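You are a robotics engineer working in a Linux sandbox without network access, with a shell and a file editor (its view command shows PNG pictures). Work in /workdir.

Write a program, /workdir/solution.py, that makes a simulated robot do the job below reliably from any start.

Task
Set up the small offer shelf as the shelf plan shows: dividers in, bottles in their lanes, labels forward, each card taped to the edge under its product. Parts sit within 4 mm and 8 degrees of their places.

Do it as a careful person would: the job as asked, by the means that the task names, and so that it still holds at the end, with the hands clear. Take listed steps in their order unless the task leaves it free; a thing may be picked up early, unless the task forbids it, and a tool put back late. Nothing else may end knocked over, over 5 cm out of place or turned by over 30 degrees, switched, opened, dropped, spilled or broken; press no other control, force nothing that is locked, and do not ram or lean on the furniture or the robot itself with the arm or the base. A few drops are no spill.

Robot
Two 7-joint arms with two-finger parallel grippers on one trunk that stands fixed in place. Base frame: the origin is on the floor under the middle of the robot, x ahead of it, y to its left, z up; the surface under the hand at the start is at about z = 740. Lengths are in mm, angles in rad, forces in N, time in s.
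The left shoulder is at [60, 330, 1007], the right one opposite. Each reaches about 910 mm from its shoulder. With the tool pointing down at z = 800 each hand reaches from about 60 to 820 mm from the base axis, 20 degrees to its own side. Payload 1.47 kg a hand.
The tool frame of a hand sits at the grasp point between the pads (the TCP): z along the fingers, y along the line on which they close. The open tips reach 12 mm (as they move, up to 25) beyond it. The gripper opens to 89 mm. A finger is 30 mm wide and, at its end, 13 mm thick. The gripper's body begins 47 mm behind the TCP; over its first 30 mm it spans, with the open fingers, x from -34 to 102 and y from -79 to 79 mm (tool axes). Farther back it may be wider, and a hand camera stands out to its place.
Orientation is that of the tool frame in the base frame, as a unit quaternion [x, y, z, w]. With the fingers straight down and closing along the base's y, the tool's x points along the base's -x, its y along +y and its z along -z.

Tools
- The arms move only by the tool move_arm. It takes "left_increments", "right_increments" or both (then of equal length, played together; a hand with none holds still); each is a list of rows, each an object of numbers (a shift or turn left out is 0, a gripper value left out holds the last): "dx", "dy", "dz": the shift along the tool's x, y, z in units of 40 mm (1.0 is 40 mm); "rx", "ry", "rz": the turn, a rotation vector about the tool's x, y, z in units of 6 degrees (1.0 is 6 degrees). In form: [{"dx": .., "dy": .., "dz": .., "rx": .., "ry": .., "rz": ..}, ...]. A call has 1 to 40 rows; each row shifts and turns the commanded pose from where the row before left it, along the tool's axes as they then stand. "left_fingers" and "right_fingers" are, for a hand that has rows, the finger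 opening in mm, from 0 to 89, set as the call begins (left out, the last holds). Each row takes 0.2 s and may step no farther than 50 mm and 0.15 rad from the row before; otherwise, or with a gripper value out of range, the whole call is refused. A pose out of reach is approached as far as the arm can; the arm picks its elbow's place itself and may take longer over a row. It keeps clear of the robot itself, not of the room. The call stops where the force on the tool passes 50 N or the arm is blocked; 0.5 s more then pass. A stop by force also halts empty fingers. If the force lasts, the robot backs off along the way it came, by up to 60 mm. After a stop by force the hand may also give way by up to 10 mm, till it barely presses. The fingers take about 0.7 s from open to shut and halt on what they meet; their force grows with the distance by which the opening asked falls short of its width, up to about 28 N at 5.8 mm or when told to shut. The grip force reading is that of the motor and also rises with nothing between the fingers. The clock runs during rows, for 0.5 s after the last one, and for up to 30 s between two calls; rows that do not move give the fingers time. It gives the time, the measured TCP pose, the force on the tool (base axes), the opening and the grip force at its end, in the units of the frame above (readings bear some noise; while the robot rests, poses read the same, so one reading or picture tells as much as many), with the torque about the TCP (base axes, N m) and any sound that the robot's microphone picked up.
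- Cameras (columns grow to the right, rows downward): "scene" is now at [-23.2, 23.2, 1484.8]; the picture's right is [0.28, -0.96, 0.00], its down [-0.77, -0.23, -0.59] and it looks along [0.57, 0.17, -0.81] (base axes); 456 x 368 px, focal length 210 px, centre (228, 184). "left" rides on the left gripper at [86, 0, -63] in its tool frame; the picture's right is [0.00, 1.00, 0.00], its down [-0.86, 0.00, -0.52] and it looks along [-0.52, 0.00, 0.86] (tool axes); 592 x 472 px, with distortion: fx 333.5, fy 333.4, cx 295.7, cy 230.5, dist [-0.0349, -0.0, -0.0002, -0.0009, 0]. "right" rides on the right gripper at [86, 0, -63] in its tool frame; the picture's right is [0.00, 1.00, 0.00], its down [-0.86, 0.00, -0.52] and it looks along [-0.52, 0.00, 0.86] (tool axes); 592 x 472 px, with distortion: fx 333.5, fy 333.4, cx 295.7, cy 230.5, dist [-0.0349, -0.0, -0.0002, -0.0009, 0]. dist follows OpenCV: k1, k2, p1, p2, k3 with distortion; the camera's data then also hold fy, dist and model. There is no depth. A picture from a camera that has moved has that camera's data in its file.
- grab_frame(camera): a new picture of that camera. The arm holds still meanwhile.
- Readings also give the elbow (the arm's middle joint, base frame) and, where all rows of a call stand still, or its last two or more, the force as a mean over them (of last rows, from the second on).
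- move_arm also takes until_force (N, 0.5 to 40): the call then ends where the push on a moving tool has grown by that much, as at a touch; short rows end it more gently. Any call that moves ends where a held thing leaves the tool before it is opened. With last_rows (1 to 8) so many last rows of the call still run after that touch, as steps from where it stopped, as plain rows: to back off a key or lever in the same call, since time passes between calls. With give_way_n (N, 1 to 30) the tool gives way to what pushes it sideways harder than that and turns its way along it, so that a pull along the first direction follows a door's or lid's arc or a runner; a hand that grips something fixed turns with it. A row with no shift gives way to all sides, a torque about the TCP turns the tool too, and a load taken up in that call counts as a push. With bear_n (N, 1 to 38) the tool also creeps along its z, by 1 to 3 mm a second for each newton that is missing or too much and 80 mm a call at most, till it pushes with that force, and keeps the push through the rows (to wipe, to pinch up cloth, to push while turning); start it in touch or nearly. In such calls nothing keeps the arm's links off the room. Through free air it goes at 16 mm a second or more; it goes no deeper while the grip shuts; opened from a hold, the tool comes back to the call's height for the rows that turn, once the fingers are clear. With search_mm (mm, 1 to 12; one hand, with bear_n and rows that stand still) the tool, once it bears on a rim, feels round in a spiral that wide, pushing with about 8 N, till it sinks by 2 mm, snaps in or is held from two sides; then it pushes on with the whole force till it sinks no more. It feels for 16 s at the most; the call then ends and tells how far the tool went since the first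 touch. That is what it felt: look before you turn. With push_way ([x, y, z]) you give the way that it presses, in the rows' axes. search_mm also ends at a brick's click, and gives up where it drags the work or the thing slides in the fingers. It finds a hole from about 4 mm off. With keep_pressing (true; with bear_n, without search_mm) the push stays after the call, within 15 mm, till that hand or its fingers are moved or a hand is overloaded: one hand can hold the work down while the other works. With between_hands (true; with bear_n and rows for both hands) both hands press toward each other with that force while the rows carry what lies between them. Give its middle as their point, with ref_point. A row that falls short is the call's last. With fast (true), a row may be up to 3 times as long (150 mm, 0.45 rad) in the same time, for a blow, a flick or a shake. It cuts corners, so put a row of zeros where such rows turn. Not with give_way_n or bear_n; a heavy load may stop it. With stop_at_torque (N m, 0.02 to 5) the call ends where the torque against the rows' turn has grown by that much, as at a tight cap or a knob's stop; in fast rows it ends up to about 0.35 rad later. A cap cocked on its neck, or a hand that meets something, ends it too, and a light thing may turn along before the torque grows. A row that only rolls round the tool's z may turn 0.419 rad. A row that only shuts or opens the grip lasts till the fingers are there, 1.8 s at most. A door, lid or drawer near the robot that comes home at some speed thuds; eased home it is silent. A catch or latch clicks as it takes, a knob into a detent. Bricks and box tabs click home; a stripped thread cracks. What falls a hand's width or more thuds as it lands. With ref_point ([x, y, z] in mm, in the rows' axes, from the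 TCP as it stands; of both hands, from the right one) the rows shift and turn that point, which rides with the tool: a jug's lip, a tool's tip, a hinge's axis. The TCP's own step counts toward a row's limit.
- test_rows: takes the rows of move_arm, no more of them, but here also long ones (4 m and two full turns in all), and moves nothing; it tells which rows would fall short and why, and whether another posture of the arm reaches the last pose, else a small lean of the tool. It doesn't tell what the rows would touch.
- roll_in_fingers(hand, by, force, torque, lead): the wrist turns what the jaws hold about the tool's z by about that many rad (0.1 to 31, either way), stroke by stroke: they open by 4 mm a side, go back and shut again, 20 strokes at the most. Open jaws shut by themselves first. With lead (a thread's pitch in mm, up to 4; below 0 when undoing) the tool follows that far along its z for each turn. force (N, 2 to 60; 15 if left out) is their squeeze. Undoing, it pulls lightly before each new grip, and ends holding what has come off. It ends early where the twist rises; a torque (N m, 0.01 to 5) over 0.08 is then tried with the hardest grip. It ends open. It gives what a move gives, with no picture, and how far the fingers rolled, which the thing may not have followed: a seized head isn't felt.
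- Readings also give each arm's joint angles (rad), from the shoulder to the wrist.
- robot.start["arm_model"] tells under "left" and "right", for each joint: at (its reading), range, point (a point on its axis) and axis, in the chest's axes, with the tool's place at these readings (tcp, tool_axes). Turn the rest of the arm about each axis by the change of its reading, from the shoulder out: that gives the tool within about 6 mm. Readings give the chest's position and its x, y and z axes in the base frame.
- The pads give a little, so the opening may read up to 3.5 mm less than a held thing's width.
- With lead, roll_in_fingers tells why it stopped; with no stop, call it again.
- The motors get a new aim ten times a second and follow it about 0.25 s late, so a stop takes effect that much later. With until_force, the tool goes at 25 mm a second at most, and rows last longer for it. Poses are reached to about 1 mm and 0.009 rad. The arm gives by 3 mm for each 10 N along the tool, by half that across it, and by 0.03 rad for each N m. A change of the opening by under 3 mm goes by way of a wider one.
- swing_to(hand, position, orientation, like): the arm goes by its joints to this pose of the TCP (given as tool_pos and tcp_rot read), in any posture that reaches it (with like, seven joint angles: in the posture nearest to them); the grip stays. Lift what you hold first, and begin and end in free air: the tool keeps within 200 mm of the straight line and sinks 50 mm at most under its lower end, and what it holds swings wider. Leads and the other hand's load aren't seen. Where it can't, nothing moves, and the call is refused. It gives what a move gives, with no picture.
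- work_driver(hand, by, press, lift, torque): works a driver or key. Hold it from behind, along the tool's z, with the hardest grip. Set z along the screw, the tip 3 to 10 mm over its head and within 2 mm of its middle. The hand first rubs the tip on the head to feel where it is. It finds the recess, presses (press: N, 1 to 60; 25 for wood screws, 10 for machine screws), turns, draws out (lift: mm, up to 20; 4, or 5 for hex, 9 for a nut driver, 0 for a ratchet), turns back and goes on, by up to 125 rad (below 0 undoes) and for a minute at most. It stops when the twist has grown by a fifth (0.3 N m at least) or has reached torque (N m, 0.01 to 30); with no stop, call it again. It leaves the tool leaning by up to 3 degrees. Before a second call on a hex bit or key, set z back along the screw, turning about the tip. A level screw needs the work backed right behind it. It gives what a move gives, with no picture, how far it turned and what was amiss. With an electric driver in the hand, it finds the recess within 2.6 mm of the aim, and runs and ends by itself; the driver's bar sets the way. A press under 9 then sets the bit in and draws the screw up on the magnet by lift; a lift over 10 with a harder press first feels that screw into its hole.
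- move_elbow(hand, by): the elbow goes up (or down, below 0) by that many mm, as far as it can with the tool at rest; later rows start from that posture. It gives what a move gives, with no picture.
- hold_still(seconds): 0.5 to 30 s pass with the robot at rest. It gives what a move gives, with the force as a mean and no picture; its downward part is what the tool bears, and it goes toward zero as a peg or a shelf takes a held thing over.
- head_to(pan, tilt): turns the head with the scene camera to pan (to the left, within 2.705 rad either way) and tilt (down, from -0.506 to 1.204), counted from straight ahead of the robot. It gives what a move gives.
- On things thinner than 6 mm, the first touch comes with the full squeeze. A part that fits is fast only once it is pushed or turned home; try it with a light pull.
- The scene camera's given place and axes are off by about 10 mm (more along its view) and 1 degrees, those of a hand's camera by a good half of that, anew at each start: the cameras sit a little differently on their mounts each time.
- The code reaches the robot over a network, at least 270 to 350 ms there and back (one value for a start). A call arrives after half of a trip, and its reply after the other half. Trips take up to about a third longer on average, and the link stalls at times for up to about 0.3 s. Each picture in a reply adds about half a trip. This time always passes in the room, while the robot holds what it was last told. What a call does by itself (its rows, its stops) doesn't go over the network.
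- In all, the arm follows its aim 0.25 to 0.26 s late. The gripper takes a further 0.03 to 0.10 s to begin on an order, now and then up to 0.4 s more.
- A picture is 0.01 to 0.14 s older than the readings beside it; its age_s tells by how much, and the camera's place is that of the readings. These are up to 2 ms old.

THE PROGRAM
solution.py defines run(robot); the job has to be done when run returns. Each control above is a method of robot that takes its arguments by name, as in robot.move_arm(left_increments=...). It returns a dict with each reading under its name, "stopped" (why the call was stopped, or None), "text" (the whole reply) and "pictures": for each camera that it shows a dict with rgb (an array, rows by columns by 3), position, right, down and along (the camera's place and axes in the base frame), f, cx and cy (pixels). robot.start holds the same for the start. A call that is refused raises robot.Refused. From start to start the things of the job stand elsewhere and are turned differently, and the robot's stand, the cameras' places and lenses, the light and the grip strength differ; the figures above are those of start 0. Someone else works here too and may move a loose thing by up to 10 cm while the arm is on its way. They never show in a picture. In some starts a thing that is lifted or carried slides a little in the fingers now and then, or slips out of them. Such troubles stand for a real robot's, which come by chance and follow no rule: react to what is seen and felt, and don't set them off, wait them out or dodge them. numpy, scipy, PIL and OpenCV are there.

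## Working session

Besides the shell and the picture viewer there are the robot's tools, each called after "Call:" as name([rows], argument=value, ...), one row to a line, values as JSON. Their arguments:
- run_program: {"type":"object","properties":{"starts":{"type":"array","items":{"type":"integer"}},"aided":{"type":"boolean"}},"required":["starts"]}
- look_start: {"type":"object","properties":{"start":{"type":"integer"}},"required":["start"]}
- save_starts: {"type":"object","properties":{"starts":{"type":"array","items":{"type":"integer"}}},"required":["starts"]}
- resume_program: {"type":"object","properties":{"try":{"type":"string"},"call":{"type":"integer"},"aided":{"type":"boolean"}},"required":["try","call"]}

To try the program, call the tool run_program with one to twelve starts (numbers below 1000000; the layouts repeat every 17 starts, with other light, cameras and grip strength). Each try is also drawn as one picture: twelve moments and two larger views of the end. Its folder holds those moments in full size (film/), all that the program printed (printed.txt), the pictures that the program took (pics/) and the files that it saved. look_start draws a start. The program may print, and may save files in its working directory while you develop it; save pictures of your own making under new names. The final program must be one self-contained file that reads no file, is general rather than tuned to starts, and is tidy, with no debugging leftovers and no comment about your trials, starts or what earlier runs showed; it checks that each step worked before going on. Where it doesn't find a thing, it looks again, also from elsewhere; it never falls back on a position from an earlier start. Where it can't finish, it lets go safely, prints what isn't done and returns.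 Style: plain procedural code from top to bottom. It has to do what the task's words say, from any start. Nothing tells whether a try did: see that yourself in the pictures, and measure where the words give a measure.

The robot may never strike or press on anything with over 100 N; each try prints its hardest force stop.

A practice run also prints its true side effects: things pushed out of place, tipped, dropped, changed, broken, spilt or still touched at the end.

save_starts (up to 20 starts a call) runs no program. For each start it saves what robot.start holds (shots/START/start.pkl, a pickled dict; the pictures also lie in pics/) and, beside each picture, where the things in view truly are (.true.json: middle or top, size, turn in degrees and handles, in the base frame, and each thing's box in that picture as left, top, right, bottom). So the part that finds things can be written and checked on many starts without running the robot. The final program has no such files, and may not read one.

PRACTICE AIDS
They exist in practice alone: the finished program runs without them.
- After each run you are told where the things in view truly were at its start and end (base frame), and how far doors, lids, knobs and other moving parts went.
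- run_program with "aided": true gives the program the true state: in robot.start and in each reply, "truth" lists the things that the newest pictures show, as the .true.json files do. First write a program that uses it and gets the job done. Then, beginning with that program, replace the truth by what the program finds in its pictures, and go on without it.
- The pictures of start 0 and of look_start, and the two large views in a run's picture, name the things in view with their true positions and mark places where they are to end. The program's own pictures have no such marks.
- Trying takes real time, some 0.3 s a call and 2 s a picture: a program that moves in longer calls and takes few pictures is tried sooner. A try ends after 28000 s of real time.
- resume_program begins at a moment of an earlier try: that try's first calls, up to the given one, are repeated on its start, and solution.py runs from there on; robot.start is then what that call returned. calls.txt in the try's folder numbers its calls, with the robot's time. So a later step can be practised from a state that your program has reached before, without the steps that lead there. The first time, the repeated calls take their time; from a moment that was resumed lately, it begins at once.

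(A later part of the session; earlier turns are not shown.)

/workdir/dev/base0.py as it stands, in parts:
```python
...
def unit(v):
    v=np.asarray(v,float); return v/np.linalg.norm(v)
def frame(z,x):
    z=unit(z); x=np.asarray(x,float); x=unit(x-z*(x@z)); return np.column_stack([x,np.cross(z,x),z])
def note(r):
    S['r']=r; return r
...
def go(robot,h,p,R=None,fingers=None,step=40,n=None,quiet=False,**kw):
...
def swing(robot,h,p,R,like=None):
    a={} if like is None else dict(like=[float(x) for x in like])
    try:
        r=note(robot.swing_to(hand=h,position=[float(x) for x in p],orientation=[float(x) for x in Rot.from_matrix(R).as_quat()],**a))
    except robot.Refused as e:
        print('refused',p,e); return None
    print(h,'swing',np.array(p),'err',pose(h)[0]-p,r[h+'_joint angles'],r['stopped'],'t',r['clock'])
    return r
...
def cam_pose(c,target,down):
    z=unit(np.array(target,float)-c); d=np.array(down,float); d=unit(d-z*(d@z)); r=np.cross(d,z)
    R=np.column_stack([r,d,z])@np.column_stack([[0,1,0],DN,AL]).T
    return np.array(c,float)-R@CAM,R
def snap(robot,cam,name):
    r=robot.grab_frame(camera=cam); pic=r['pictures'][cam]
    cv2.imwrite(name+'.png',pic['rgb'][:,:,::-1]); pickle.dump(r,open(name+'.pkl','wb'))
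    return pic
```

View /workdir/pics/a.png

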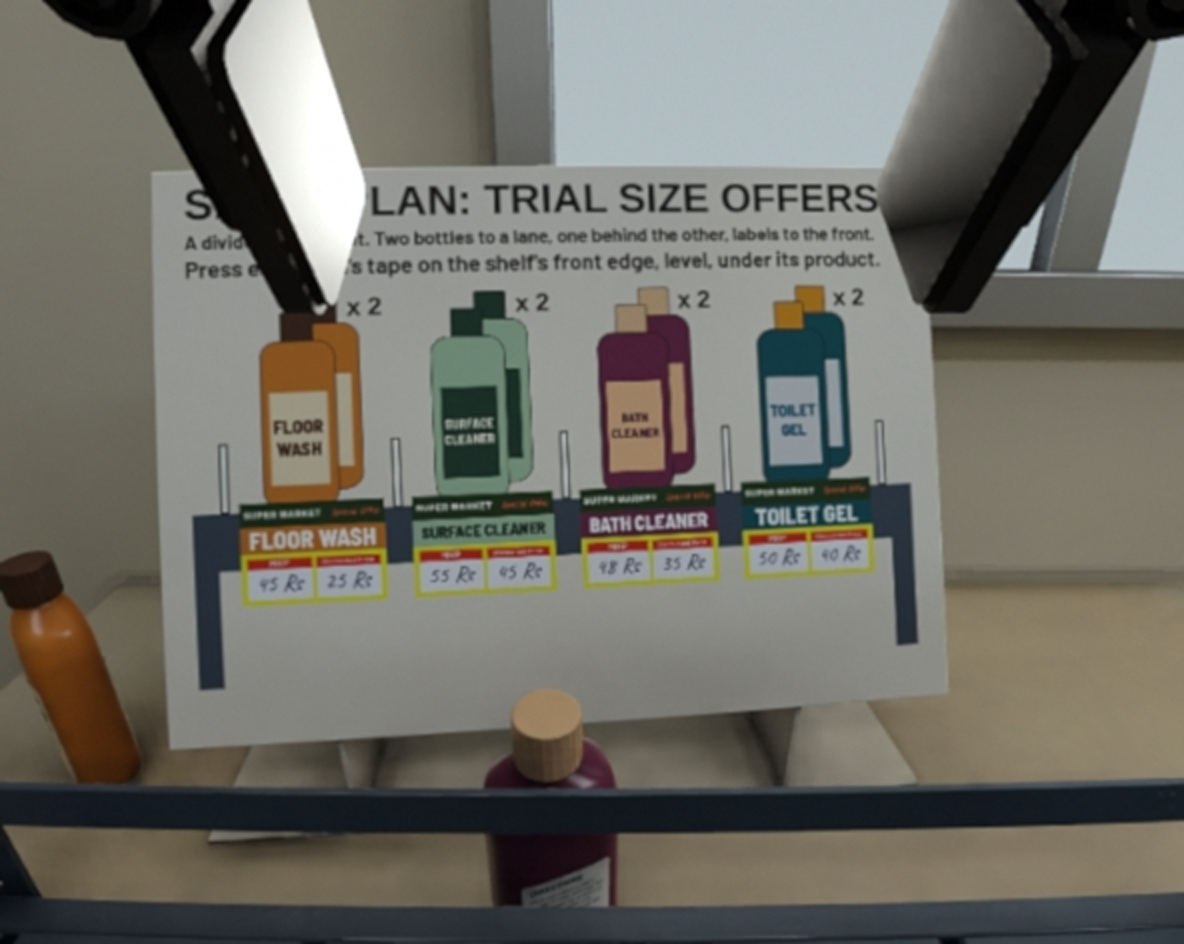

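View /workdir/pics/b.png

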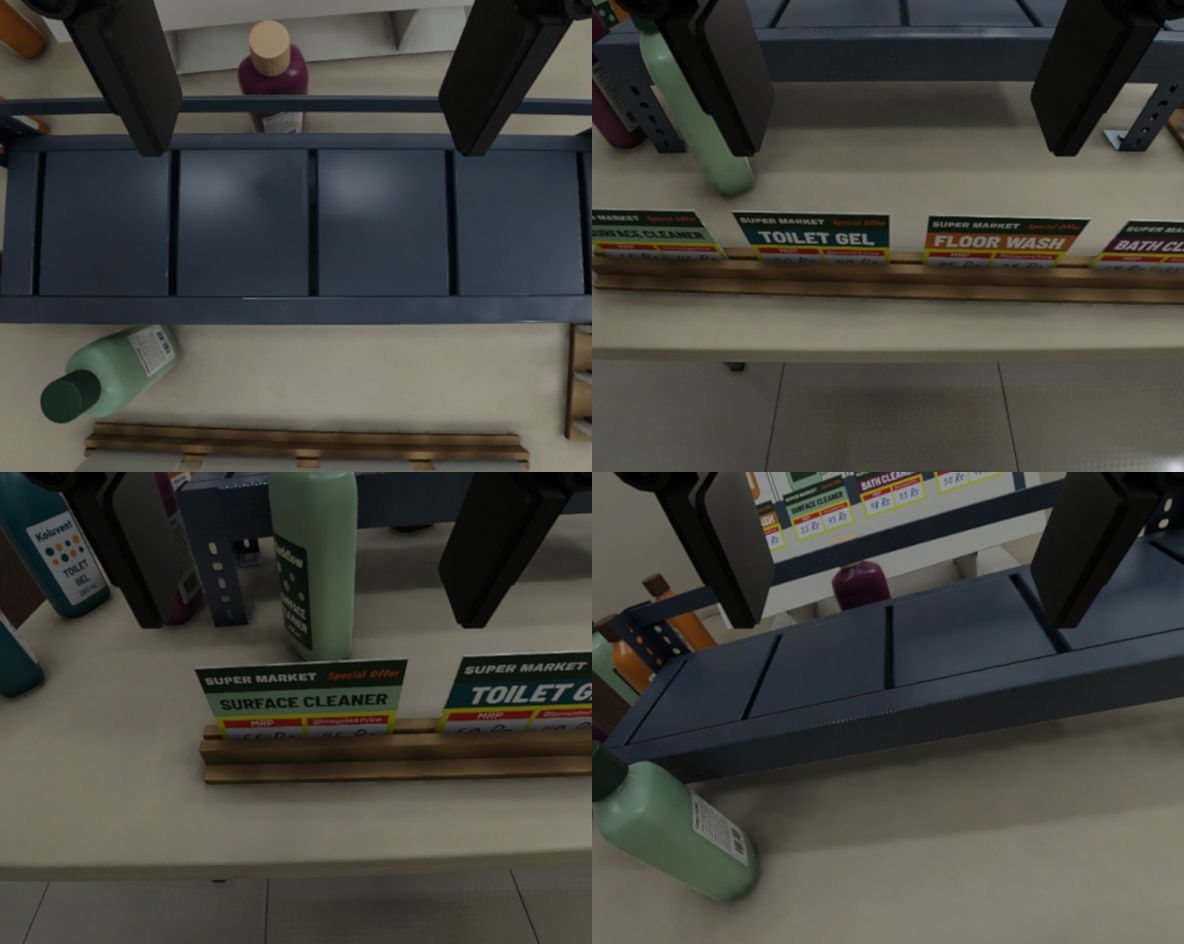

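View /workdir/runs/003_start0/film.png

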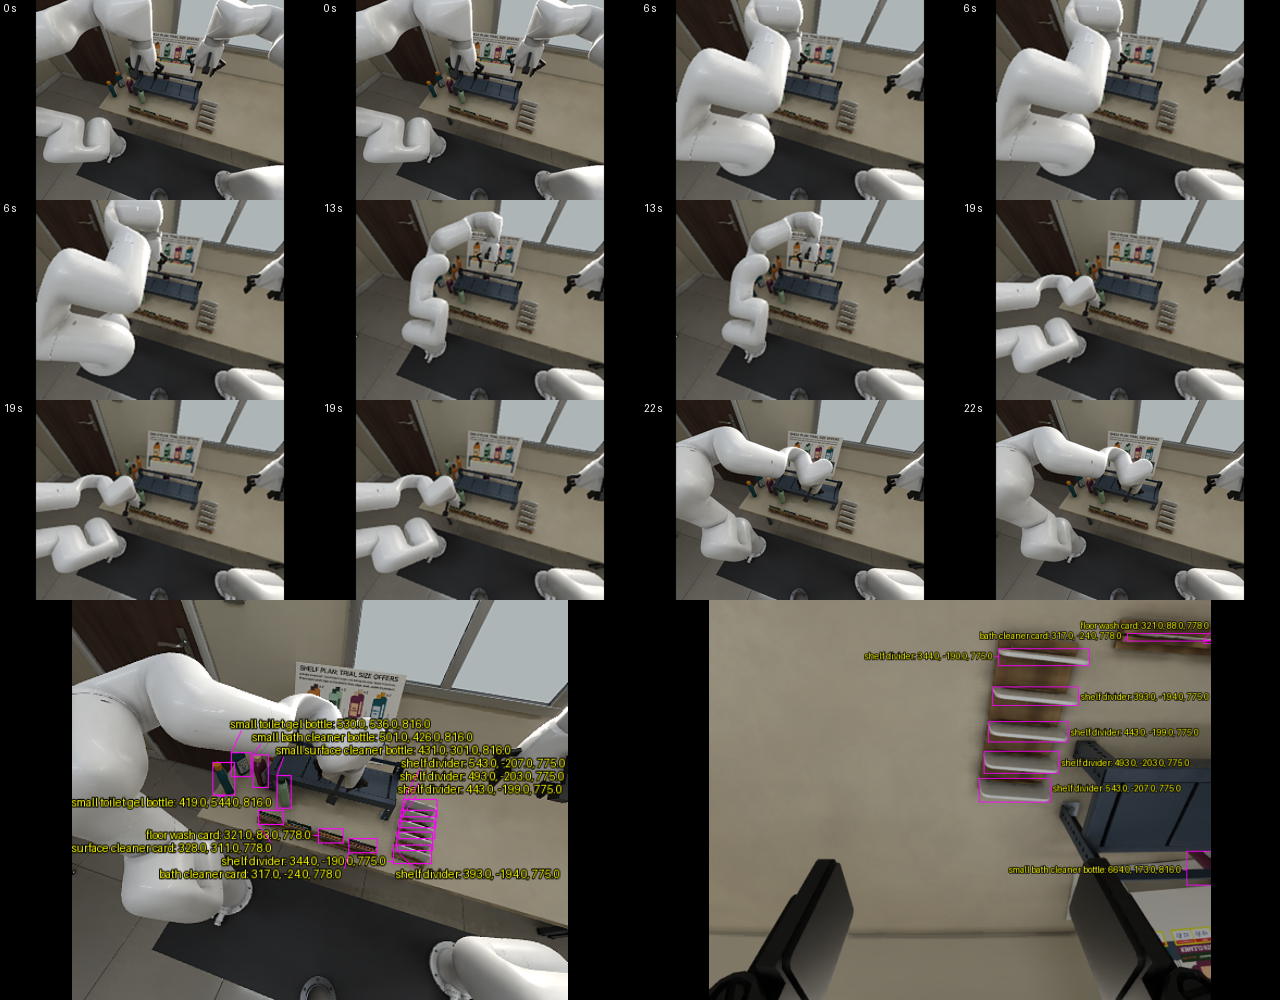

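```bash
cd /workdir && cat > dev/x1.py <<'E'
def run(robot):
    note(robot.start)
    LK={'left':[0.9,-0.5,-0.3,2.1,-0.2,1.6,-2.4],'right':[0.9,-0.5,-0.3,2.1,-0.2,1.6,-2.4]}
    r=go(robot,'right',[400,-300,1113])
    def look(h,name,c,t,d):
        p,R=cam_pose(np.array(c,float),t,d)
        if swing(robot,h,p,R,LK[h]): snap(robot,h,name)
    look('left','v0',[470,150,1050],[760,150,1010],[0,0,1])
    look('left','v1',[400,100,1100],[320,100,780],[1,0,0])
    look('left','v2',[430,90,940],[320,90,790],[-1,0,0])
    look('left','v3',[400,90,1100],[400,90,780],[-1,0,0])
    look('left','v4',[330,170,900],[480,170,850],[0,0,-1])
    go(robot,'left',[330,170,1050])
    swing(robot,'left',[334,300,1125],frame([0,0,-1],[-1,0,0]),LK['left'])
    look('right','v5',[230,-180,900],[350,-190,780],[1,0,0])
    look('right','v6',[440,-200,1000],[440,-200,780],[1,0,0])
    look('right','v7',[480,-330,960],[480,-100,800],[0,1,0])
    look('right','v8',[540,-20,1020],[540,-20,800],[1,0,0])
E
cat dev/base0.py dev/x1.py > solution.py
cat > dev/mont.py <<'E'
import sys,cv2,numpy as np
# mont.py out cols scale flip files...
out,cols,sc,flip=sys.argv[1],int(sys.argv[2]),float(sys.argv[3]),int(sys.argv[4])
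ims=[]
for f in sys.argv[5:]:
    im=cv2.imread(f)
    if im is None: continue
    if flip and im.shape[1]==592: im=im[::-1,::-1].copy()
    im=np.clip(255*(im/255.)**0.75,0,255).astype(np.uint8)
    im=cv2.resize(im,(int(592*sc),int(472*sc)),interpolation=cv2.INTER_CUBIC if sc>=1 else cv2.INTER_AREA)
    cv2.putText(im,f.split('/')[-1][:-4],(3,14),0,0.5,(0,255,255),1)
    ims.append(im)
while len(ims)%cols: ims.append(ims[0]*0)
cv2.imwrite('/workdir/pics/'+out+'.png',np.vstack([np.hstack(ims[i:i+cols]) for i in range(0,len(ims),cols)]))
E
```

```text
(no output)
```

Call:
run_program(starts=[0])

```text
start 0: the program ran to its end; ended at 26 s after 17 calls; force stops 0; side effects: none; picture: runs/004_start0/film.png
truly, at the start (base frame, mm): shelf divider middle [344.0, -190.0, 775.0], turned -5.0 degrees; shelf divider middle [393.0, -194.0, 775.0], turned -5.0 degrees; shelf divider middle [443.0, -199.0, 775.0], turned -5.0 degrees; shelf divider middle [493.0, -203.0, 775.0], turned -5.0 degrees; shelf divider middle [543.0, -207.0, 775.0], turned -5.0 degrees; small floor wash bottle middle [776.0, 468.0, 816.0], turned -133.0 degrees; small floor wash bottle middle [654.0, 454.0, 816.0], turned 163.0 degrees; small surface cleaner bottle middle [698.0, 539.0, 816.0], turned -15.0 degrees; small surface cleaner bottle middle [431.0, 301.0, 816.0], turned -151.0 degrees; small bath cleaner bottle middle [664.0, 173.0, 816.0], turned 113.0 degrees; small bath cleaner bottle middle [501.0, 426.0, 816.0], turned 168.0 degrees; small toilet gel bottle middle [419.0, 544.0, 816.0], turned 44.0 degrees; small toilet gel bottle middle [530.0, 536.0, 816.0], turned -27.0 degrees; floor wash card middle [321.0, 88.0, 778.0], turned -92.0 degrees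; surface cleaner card middle [328.0, 311.0, 778.0], turned -92.0 degrees; bath cleaner card middle [317.0, -24.0, 778.0], turned -92.0 degrees
truly, at the end (base frame, mm): shelf divider middle [344.0, -190.0, 775.0], turned -5.0 degrees; shelf divider middle [393.0, -194.0, 775.0], turned -5.0 degrees; shelf divider middle [443.0, -199.0, 775.0], turned -5.0 degrees; shelf divider middle [493.0, -203.0, 775.0], turned -5.0 degrees; shelf divider middle [543.0, -207.0, 775.0], turned -5.0 degrees; small floor wash bottle middle [776.0, 468.0, 816.0], turned -133.0 degrees; small floor wash bottle middle [654.0, 454.0, 816.0], turned 163.0 degrees; small surface cleaner bottle middle [698.0, 539.0, 816.0], turned -15.0 degrees; small surface cleaner bottle middle [431.0, 301.0, 816.0], turned -151.0 degrees; small bath cleaner bottle middle [664.0, 173.0, 816.0], turned 113.0 degrees; small bath cleaner bottle middle [501.0, 426.0, 816.0], turned 168.0 degrees; small toilet gel bottle middle [419.0, 544.0, 816.0], turned 44.0 degrees; small toilet gel bottle middle [530.0, 536.0, 816.0], turned -27.0 degrees; floor wash card middle [321.0, 88.0, 778.0], turned -92.0 degrees; surface cleaner card middle [328.0, 311.0, 778.0], turned -92.0 degrees; bath cleaner card middle [317.0, -24.0, 778.0], turned -92.0 degrees
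right go [ 400. -300. 1113.] err [-1.6 -0.4  0.1] rot 0.1 F [-0.1, -1.1, 0.4] w 88.8 None [] t 2.2
left swing [ 573.1  150.  1077.2] err [-0.1 -0.6 -0.6] [0.813, -0.25, -0.415, 2.285, -1.089, 0.438, -1.906] None t 4.7
left swing [415.9 100.  994.6] err [-0.2  0.2 -0.2] [0.19, 0.445, 0.264, 1.457, 0.23, 1.962, -2.662] None t 8.1
refused [338.8  90.  884.9] it found no way there; nothing moved
refused [ 359.    90.  1001.6] it found no way there; nothing moved
refused [410.4 170.  830. ] it found no way there; nothing moved
left go [ 330.  170. 1050.] err [-0.7 -0.6 -1.2] rot 0.3 F [0.0, 0.5, -0.2] w 89.0 None [] t 11.8
left swing [ 334  300 1125] err [-0.1 -0.1 -0.3] [0.833, -0.756, -0.421, 2.143, -0.286, 1.705, -2.662] None t 13.9
right swing [ 328.5 -183.4  859.4] err [-0.6 -0.2 -0.1] [0.787, -0.51, -0.211, 2.882, -0.51, 0.672, -2.168] None t 15.9
right swing [ 481.  -200.   901.6] err [0.  0.6 0.1] [0.084, 0.405, 0.18, 1.696, 0.065, 1.569, -2.892] None t 19.0
right swing [ 480.  -225.8  937.4] err [-0.1 -0.2  0.3] [0.052, 0.382, -0.106, 1.717, -2.625, -1.121, -1.862] None t 24.5
refused [581.  -20.  921.6] it found no way there; nothing moved
```

```bash
cd /workdir; python3 dev/mont.py a 3 1 1 runs/004_start0/v*.png
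```

```text
(no output)
```

View /workdir/pics/a.png

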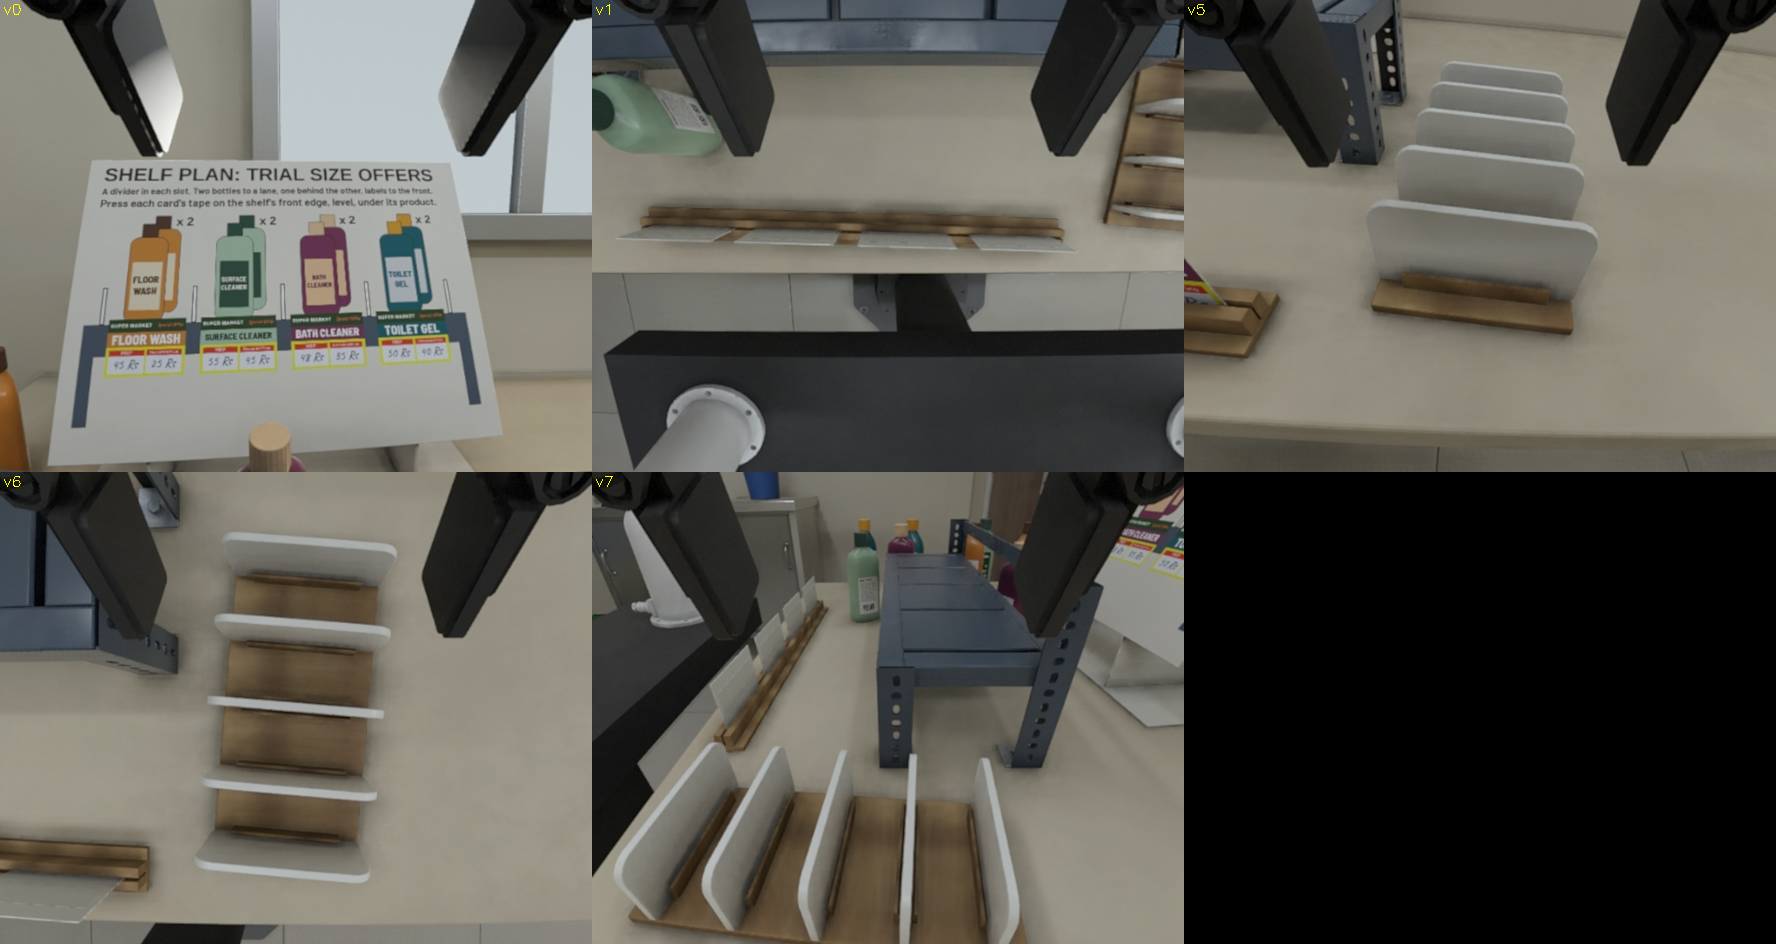

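```bash
cd /workdir && cat > dev/kin0.py <<'E'
def skew(a):
    return np.array([[0,-a[2],a[1]],[a[2],0,-a[0]],[-a[1],a[0],0]])
ARM={}
def load_arms(start):
    A=np.array(start['chest axes'],float).T; c=np.array(start['chest position'],float)
    for h in ('left','right'):
        m=start['arm_model'][h]
        ax=np.array([unit(A@a) for a in m['axis']])
        U,_,Vt=np.linalg.svd(A@np.array(m['tool_axes']).T)
        ARM[h]=dict(at=np.array(m['at']),rng=np.array(m['range']),pt=np.array(m['point'])@A.T+c,ax=ax,K=[skew(a) for a in ax],tcp=A@m['tcp']+c,R=U@Vt)
def fk(h,q):
    m=ARM[h]; R=np.eye(3); t=np.zeros(3); P=[];W=[]
    for i in range(7):
        P.append(R@m['pt'][i]+t); W.append(R@m['ax'][i])
        a=q[i]-m['at'][i]; K=m['K'][i]
        Ri=np.eye(3)+np.sin(a)*K+(1-np.cos(a))*K@K
        t=t+R@(m['pt'][i]-Ri@m['pt'][i]); R=R@Ri
    return R@m['tcp']+t,R@m['R'],np.array(P),np.array(W)
def ik(h,p,R,q,it=60,margin=0.03):
    q=np.array(q,float); lo,hi=ARM[h]['rng'].T
    for _ in range(it):
        p0,R0,P,W=fk(h,q)
        e=np.r_[p-p0,200*cv2.Rodrigues(R@R0.T)[0].ravel()]
        if np.linalg.norm(e)<0.2: return q,True
        J=np.vstack([np.cross(W,p0-P).T,200*W.T])
        for k in range(2):
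            d=J.T@np.linalg.solve(J@J.T+100*np.eye(6),e)
            bad=((q<=lo+margin+1e-6)&(d<0))|((q>=hi-margin-1e-6)&(d>0))
            if not bad.any(): break
            J[:,bad]=0
        d*=min(1,0.3/np.abs(d).max()); q=np.clip(q+d,lo+margin,hi-margin)
    return q,False
E
cat > dev/t1.py <<'E'
exec(open('dev/base0.py').read()); exec(open('dev/kin0.py').read())
np.set_printoptions(precision=2)
st=pickle.load(open('shots/0/start.pkl','rb')); load_arms(st)
for h in ('left','right'):
    p,R,P,W=fk(h,np.zeros(7)); print(p,R,P,W,sep='\n')
import glob
for f in sorted(glob.glob('runs/00[34]*/*.pkl')):
    r=pickle.load(open(f,'rb'))
    for h in r['pictures']:
        p,R,P,W=fk(h,r[h+'_joint angles']); print(p-r[h+'_tool_pos'],P[3]-r[h+'_elbow'])
        pic=r['pictures'][h]; Rm=Rot.from_quat(r[h+'_tcp_rot']).as_matrix()
        print('   cam',Rm.T@(pic['position']-r[h+'_tool_pos']),100*Rm.T@pic['along'],100*Rm.T@pic['right'],pic['age_s'])
E
python3 dev/t1.py
```

```text
[ -41.11  329.77 1889.1 ]
[[-1.  0.  0.]
 [-0. -1.  0.]
 [ 0.  0.  1.]]
[[  59.9   329.8  1006.8 ]
 [  59.9   329.8  1006.8 ]
 [  59.89  329.82 1299.75]
 [ 112.34  329.81 1299.79]
 [  34.79  329.88 1642.34]
 [  34.79  329.88 1642.34]
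 [ -41.17  329.81 1739.3 ]]
[[ 0.  0. -1.]
 [-0.  1.  0.]
 [ 0. -0. -1.]
 [-0.  1. -0.]
 [ 0. -0. -1.]
 [-0.  1. -0.]
 [-0. -0. -1.]]
[ -41.17 -330.11 1889.08]
[[-1. -0. -0.]
 [ 0. -1.  0.]
 [-0.  0.  1.]]
[[  59.9  -330.2  1006.8 ]
 [  59.9  -330.2  1006.8 ]
 [  59.91 -330.21 1299.83]
 [ 112.41 -330.19 1299.82]
 [  34.87 -330.19 1642.3 ]
 [  34.87 -330.19 1642.3 ]
 [ -41.13 -330.16 1739.28]]
[[ 0.  0.  1.]
 [ 0.  1.  0.]
 [-0.  0.  1.]
 [ 0.  1. -0.]
 [-0.  0.  1.]
 [ 0.  1. -0.]
 [-0.  0.  1.]]Traceback (most recent call last):
  File "/workdir/dev/t1.py", line 10, in <module>
    p,R,P,W=fk(h,r[h+'_joint angles']); print(p-r[h+'_tool_pos'],P[3]-r[h+'_elbow'])
                 ~^^^^^^^^^^^^^^^^^^^
KeyError: 'left_joint angles'
```

```bash
cd /workdir && python3 -c "
import pickle
r=pickle.load(open('runs/004_start0/v1.pkl','rb'))
print({k:v for k,v in r.items() if k!='pictures'}); print({k:v for k,v in r['pictures']['left'].items() if k!='rgb'})
"
```

```text
{'stopped': None, 'text': 'taken', 'taken': ''}
{'position': array([ 400. ,   99.7, 1100.3]), 'right': array([ 1.6e-03,  1.0e+00, -1.0e-04]), 'down': array([ 0.9712, -0.0015, -0.2382]), 'along': array([-2.382e-01,  3.000e-04, -9.712e-01]), 'f': 333.5, 'cx': 295.7, 'cy': 230.5, 'fy': 333.4, 'dist': array([-0.0349, -0.    , -0.0002, -0.0009,  0.    ]), 'model': 'radial', 'age_s': 0.048}
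```

```bash
cd /workdir && cat > dev/x1.py <<'E'
def down(yaw,lean=0):
    R=Rot.from_euler('z',yaw,degrees=True).as_matrix()@frame([0,0,-1],[-1,0,0])
    return R@Rot.from_euler('y',lean,degrees=True).as_matrix()
def run(robot):
    note(robot.start)
    r=go(robot,'right',[400,-400,1113])
    def look(h,name,c,t,d):
        p,R=cam_pose(np.array(c,float),t,d)
        r=go(robot,h,p,R); print(r[h+'_joint angles']); snap(robot,h,name)
    r=go(robot,'left',[400,100,1100],down(90)); print(r['left_joint angles'])
    r=go(robot,'left',[400,100,1100],down(180)); print(r['left_joint angles'])
    look('left','v3',[420,90,1050],[340,90,780],[-1,0,0])
    look('left','v2',[420,90,930],[320,90,800],[-1,0,0])
    r=go(robot,'left',[400,100,1100],down(180)); print(r['left_joint angles'])
    r=go(robot,'left',[400,100,1100],down(90)); print(r['left_joint angles'])
    r=go(robot,'left',[400,100,1100],down(0)); print(r['left_joint angles'])
    look('left','v4',[540,160,1000],[540,160,800],[1,0,0])
    look('left','v5',[420,160,1000],[540,160,860],[1,0,0])
    look('left','v6',[330,100,900],[480,100,820],[1,0,0])
E
cat dev/base0.py dev/x1.py > solution.py
```

```text
(no output)
```

Call:
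run_program(starts=[0])

```text
start 0: the program ran to its end; ended at 31 s after 16 calls; force stops 0; side effects: none; picture: runs/005_start0/film.png
truly, at the start (base frame, mm): shelf divider middle [344.0, -190.0, 775.0], turned -5.0 degrees; shelf divider middle [393.0, -194.0, 775.0], turned -5.0 degrees; shelf divider middle [443.0, -199.0, 775.0], turned -5.0 degrees; shelf divider middle [493.0, -203.0, 775.0], turned -5.0 degrees; shelf divider middle [543.0, -207.0, 775.0], turned -5.0 degrees; small floor wash bottle middle [776.0, 468.0, 816.0], turned -133.0 degrees; small floor wash bottle middle [654.0, 454.0, 816.0], turned 163.0 degrees; small surface cleaner bottle middle [698.0, 539.0, 816.0], turned -15.0 degrees; small surface cleaner bottle middle [431.0, 301.0, 816.0], turned -151.0 degrees; small bath cleaner bottle middle [664.0, 173.0, 816.0], turned 113.0 degrees; small bath cleaner bottle middle [501.0, 426.0, 816.0], turned 168.0 degrees; small toilet gel bottle middle [419.0, 544.0, 816.0], turned 44.0 degrees; small toilet gel bottle middle [530.0, 536.0, 816.0], turned -27.0 degrees; floor wash card middle [321.0, 88.0, 778.0], turned -92.0 degrees; surface cleaner card middle [328.0, 311.0, 778.0], turned -92.0 degrees; bath cleaner card middle [317.0, -24.0, 778.0], turned -92.0 degrees
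truly, at the end (base frame, mm): shelf divider middle [344.0, -190.0, 775.0], turned -5.0 degrees; shelf divider middle [393.0, -194.0, 775.0], turned -5.0 degrees; shelf divider middle [443.0, -199.0, 775.0], turned -5.0 degrees; shelf divider middle [493.0, -203.0, 775.0], turned -5.0 degrees; shelf divider middle [543.0, -207.0, 775.0], turned -5.0 degrees; small floor wash bottle middle [776.0, 468.0, 816.0], turned -133.0 degrees; small surface cleaner bottle middle [698.0, 539.0, 816.0], turned -15.0 degrees; small surface cleaner bottle middle [431.0, 301.0, 816.0], turned -151.0 degrees; small bath cleaner bottle middle [664.0, 173.0, 816.0], turned 113.0 degrees; small bath cleaner bottle middle [501.0, 426.0, 816.0], turned 168.0 degrees; small toilet gel bottle middle [419.0, 544.0, 816.0], turned 44.0 degrees; floor wash card middle [321.0, 88.0, 778.0], turned -92.0 degrees; surface cleaner card middle [328.0, 311.0, 778.0], turned -92.0 degrees; bath cleaner card middle [317.0, -24.0, 778.0], turned -92.0 degrees; toilet gel card middle [324.0, 199.0, 778.0], turned -92.0 degrees; card holder middle [323.0, 143.0, 750.0], turned -92.0 degrees
right go [ 400. -400. 1113.] err [ 1.4 -1.2 -0.7] rot 0.2 F [0.0, -0.4, 0.7] w 88.8 None [] t 2.8
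left go [ 400.  100. 1100.] err [ 1.  -0.9 -0.5] rot 0.3 F [-0.7, -0.4, -0.3] w 89.0 None [] t 6.1
[0.784, -0.22, -0.164, 1.89, -0.035, 1.473, -0.942]
left go [ 400.  100. 1100.] err [-1.   0.8 -1. ] rot 0.1 F [0.3, 0.6, -0.2] w 89.0 None [] t 9.4
[0.6, -0.23, -0.005, 1.906, -0.002, 1.464, 0.595]
left go [352.7  90.  967.3] err [ 0.7  0.3 -1.1] rot 0.2 F [-0.4, -0.1, -0.1] w 89.0 None [] t 11.1
[0.654, -0.445, 0.106, 2.531, -0.166, 0.873, 0.848]
left go [327.5  90.  877. ] err [-0.7 -0.8  1.5] rot 0.2 F [-0.1, -0.6, -0.8] w 89.0 None [] t 13.4
[0.696, -0.18, 0.002, 2.491, 0.089, 0.918, 0.642]
left go [ 400.  100. 1100.] err [-0.3  1.5 -0.4] rot 0.4 F [0.7, -0.3, -0.7] w 89.0 None [] t 16.1
[0.614, -0.23, -0.023, 1.902, 0.0, 1.468, 0.597]
left go [ 400.  100. 1100.] err [-0.2 -0.3  0.5] rot 0.2 F [-0.8, 0.4, 0.6] w 89.0 None [] t 19.4
[0.808, -0.232, -0.183, 1.899, -0.044, 1.468, -0.939]
left go [ 400.  100. 1100.] err [ 0.5 -1.   0.9] rot 0.4 F [-0.3, -0.7, -0.3] w 89.0 None [] t 22.8
[0.939, -0.236, -0.293, 1.894, -0.072, 1.471, -2.484]
left go [581.  160.  901.6] err [-0.4  3.9 -1.2] rot 0.2 F [-0.1, 0.2, -0.4] w 89.0 None [] t 25.2
[0.464, 0.878, -0.421, 0.981, 0.386, 1.883, -3.033]
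left go [515.2 160.  952. ] err [-0.8 -4.2 -1.1] rot 0.3 F [0.8, -0.1, -0.4] w 89.0 None [] t 28.0
[0.955, -0.038, -0.562, 2.169, -0.106, 0.853, -2.684]
left go [436.1 100.  889.9] err [-0.7  0.4 -0.1] rot 0.2 F [-0.8, 0.0, -0.1] w 89.0 None [] t 30.5
[0.862, -0.176, -0.278, 2.599, -0.96, 0.412, -1.726]
```

```bash
cd /workdir; python3 dev/mont.py a 3 1 0 runs/005_start0/v*.png; python3 - <<'E'
import cv2,numpy as np
im=cv2.imread('/workdir/runs/005_start0/v2.png')[140:330,130:460].astype(float)
im=np.clip((im-60)*2.5,0,255).astype(np.uint8)
cv2.imwrite('/workdir/pics/b.png',cv2.resize(im,None,fx=3.5,fy=3.5,interpolation=cv2.INTER_CUBIC))
E
```

```text
(no output)
```

View /workdir/pics/a.png

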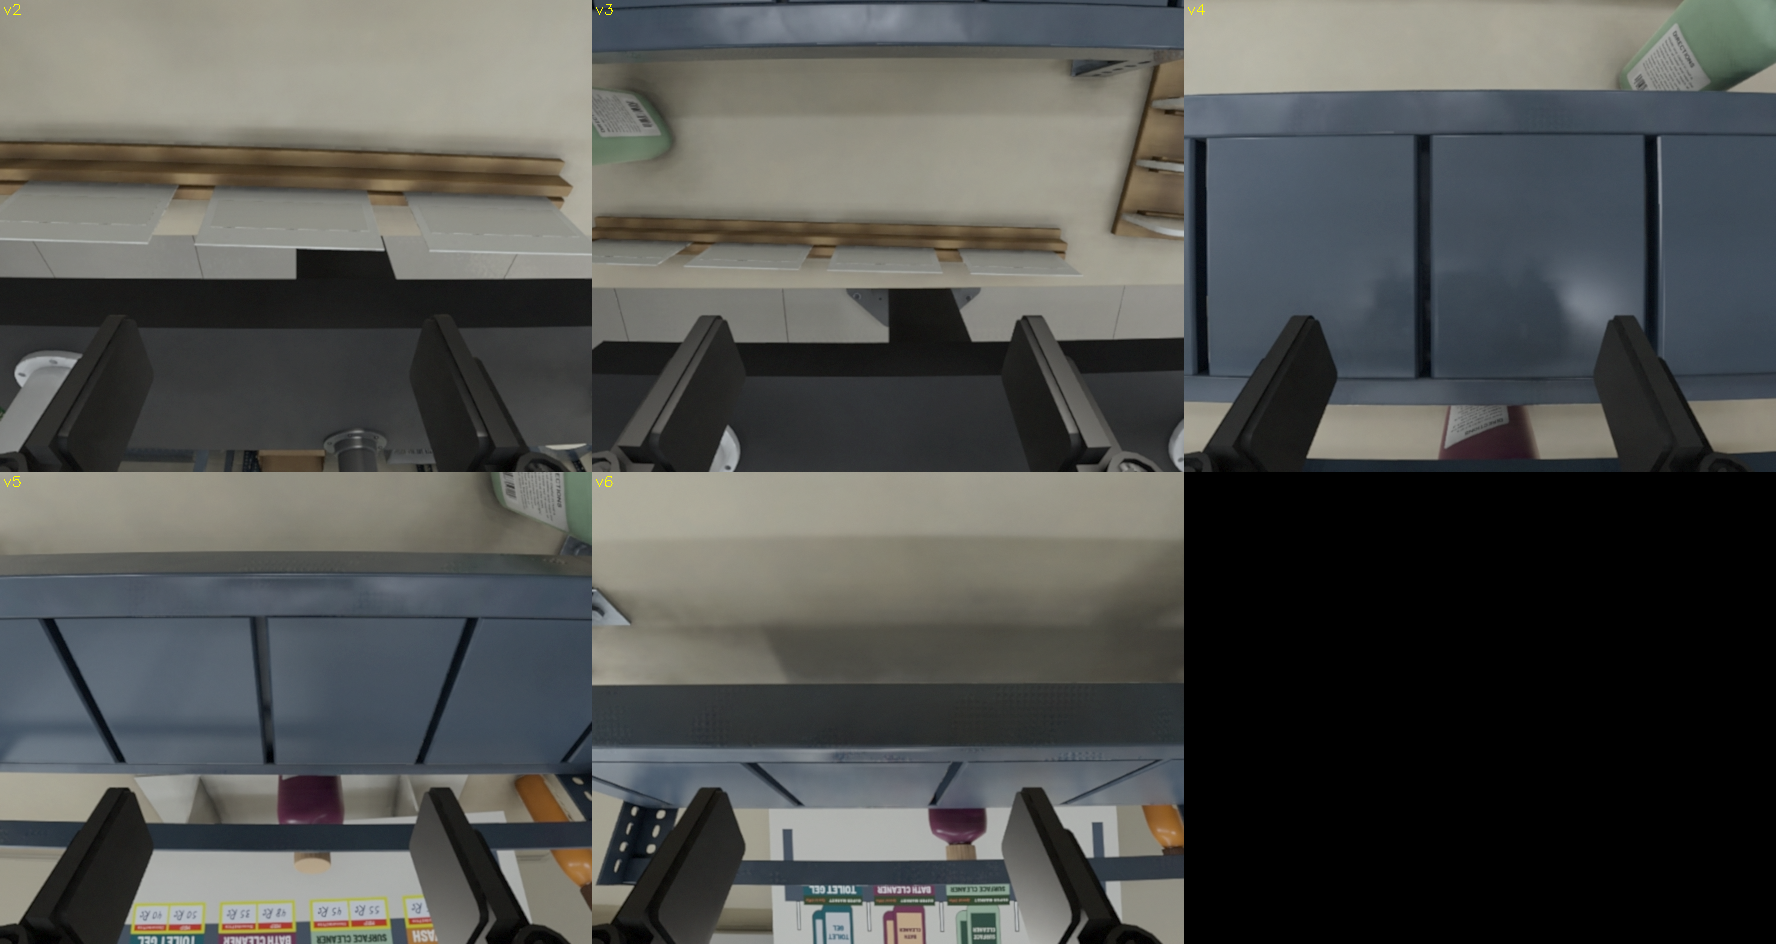

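View /workdir/pics/b.png

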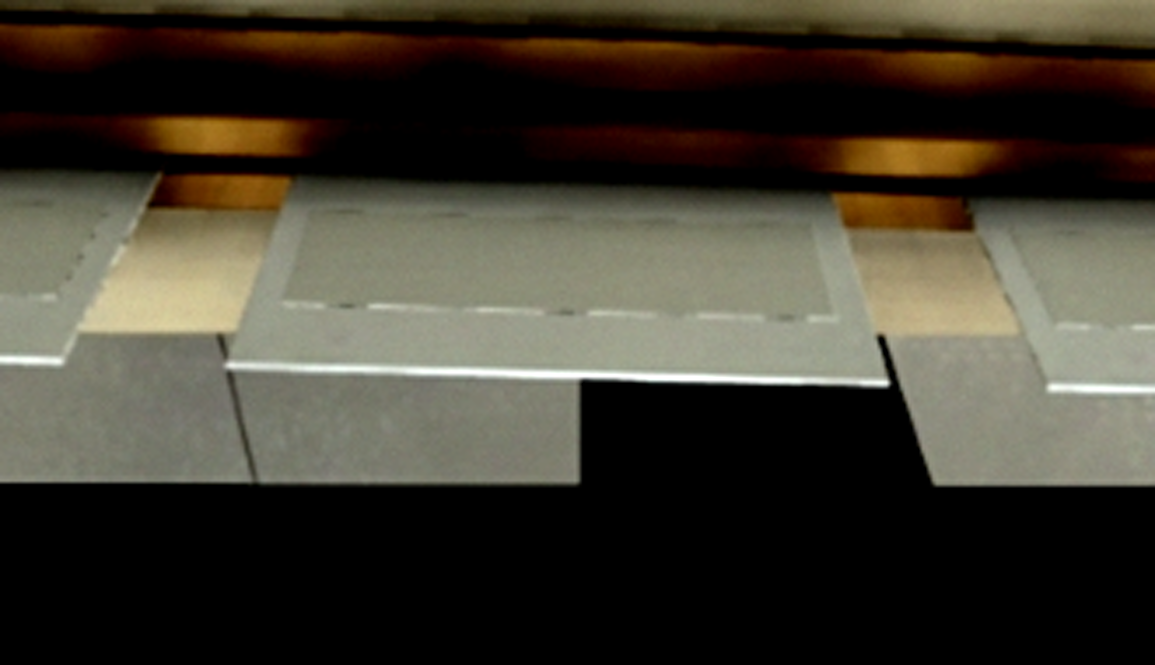

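```bash
cd /workdir && cat > dev/cam0.py <<'E'
def axes_of(pic):
    return np.column_stack([pic['right'],pic['down'],pic['along']])
def rays(pic,uv):
    uv=np.asarray(uv,float).reshape(-1,2)
    K=np.array([[pic['f'],0,pic['cx']],[0,pic.get('fy',pic['f']),pic['cy']],[0,0,1]])
    n=cv2.undistortPoints(uv[:,None],K,np.asarray(pic.get('dist',np.zeros(5)),float))[:,0]
    return np.column_stack([n,np.ones(len(n))])@axes_of(pic).T
def on_plane(pic,uv,p,n=(0,0,1)):
    if np.isscalar(p): p=np.array([0,0,p])
    d=rays(pic,uv); t=((np.array(p)-pic['position'])@np.array(n))/(d@np.array(n))
    return pic['position']+d*t[:,None]
def project(pic,P):
    c=(np.asarray(P,float)-pic['position'])@axes_of(pic)
    z=np.maximum(c[...,2],1e-3); x=c[...,0]/z; y=c[...,1]/z
    k1,k2,p1,p2,k3=pic.get('dist',np.zeros(5)); r2=np.minimum(x*x+y*y,3)
    g=1+k1*r2+k2*r2**2+k3*r2**3
    xd=x*g+2*p1*x*y+p2*(r2+2*x*x); yd=y*g+p1*(r2+2*y*y)+2*p2*x*y
    return np.stack([pic['f']*xd+pic['cx'],pic.get('fy',pic['f'])*yd+pic['cy']],-1)
def sample(pic,P,img=None):
    uv=project(pic,P).astype(np.float32)
    return cv2.remap(pic['rgb'] if img is None else img,uv[...,0],uv[...,1],cv2.INTER_LINEAR)
def tri(obs):
    A=np.zeros((3,3));b=np.zeros(3)
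    for pic,uv in obs:
        d=unit(rays(pic,uv)[0]); M=np.eye(3)-np.outer(d,d); A+=M; b+=M@pic['position']
    return np.linalg.solve(A,b)
def L(f):
    r=pickle.load(open(f,'rb')); return list(r['pictures'].values())[0]
E
cat > dev/t1.py <<'E'
exec(open('dev/base0.py').read()); exec(open('dev/cam0.py').read())
v2=L('runs/005_start0/v2.pkl')
def c(u,v): return [130+(u+.5)/3.5-.5,140+(v+.5)/3.5-.5]
print(on_plane(v2,[c(228,366),c(888,383)],810))
n=[np.cos(np.radians(-2)),np.sin(np.radians(-2)),0]
p=on_plane(v2,[c(228,366)],810)[0]
print(on_plane(v2,[c(228,366),c(888,383),c(283,302),c(836,319),c(315,210),c(812,223),c(295,176)],p,n))
v4=L('runs/005_start0/v4.pkl');v5=L('runs/005_start0/v5.pkl');v6=L('runs/005_start0/v6.pkl')
for a,b in [((1424-1184,135),(260,618-472)),((1652-1184,134),(472,618-472)),((1424-1184,376),(268,763-472)),((1654-1184,378),(420,763-472)),((1199-1184,139),(48,619-472))]:
    print(tri([(v4,a),(v5,b)]))
# rectify plan
pl=L('runs/004_start0/v0.pkl'); im=pl['rgb'][::-1,::-1,::-1]
src=np.float32([[93,160],[450,163],[502,434],[48,464]])
pl2=L('runs/003_start0/plan.pkl')
s2=np.float32([[152,172],[925,165],[947,692],[170,748]])/2
for a,b in zip(src,s2): print(tri([(pl,np.array([591,471])-a),(pl2,np.array([591,471])-b)]))
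H=cv2.getPerspectiveTransform(src,np.float32([[0,0],[1260,0],[1260,891],[0,891]]))
cv2.imwrite('pics/a.png',cv2.warpPerspective(im,H,(1260,891),flags=cv2.INTER_CUBIC))
E
python3 dev/t1.py
```

```text
[[318.5 137.8 810. ]
 [315.7  47.7 810. ]]
[[318.5 137.8 810. ]
 [315.4  47.6 809.6]
 [318.3 133.4 795.2]
 [315.5  52.4 795.3]
 [318.3 133.3 770.1]
 [315.5  51.8 769.3]
 [318.5 138.6 759.6]]
[496.  137.5 845.3]
[495.3 244.5 845. ]
[607.9 136.4 846.3]
[611.2 246.5 843.4]
[496.2  28.8 844.6]
[ 839.5  374.4 1088.4]
[ 914.   -53.  1091.1]
[758.1 -49.4 820.1]
[715.3 362.5 822.7]
```

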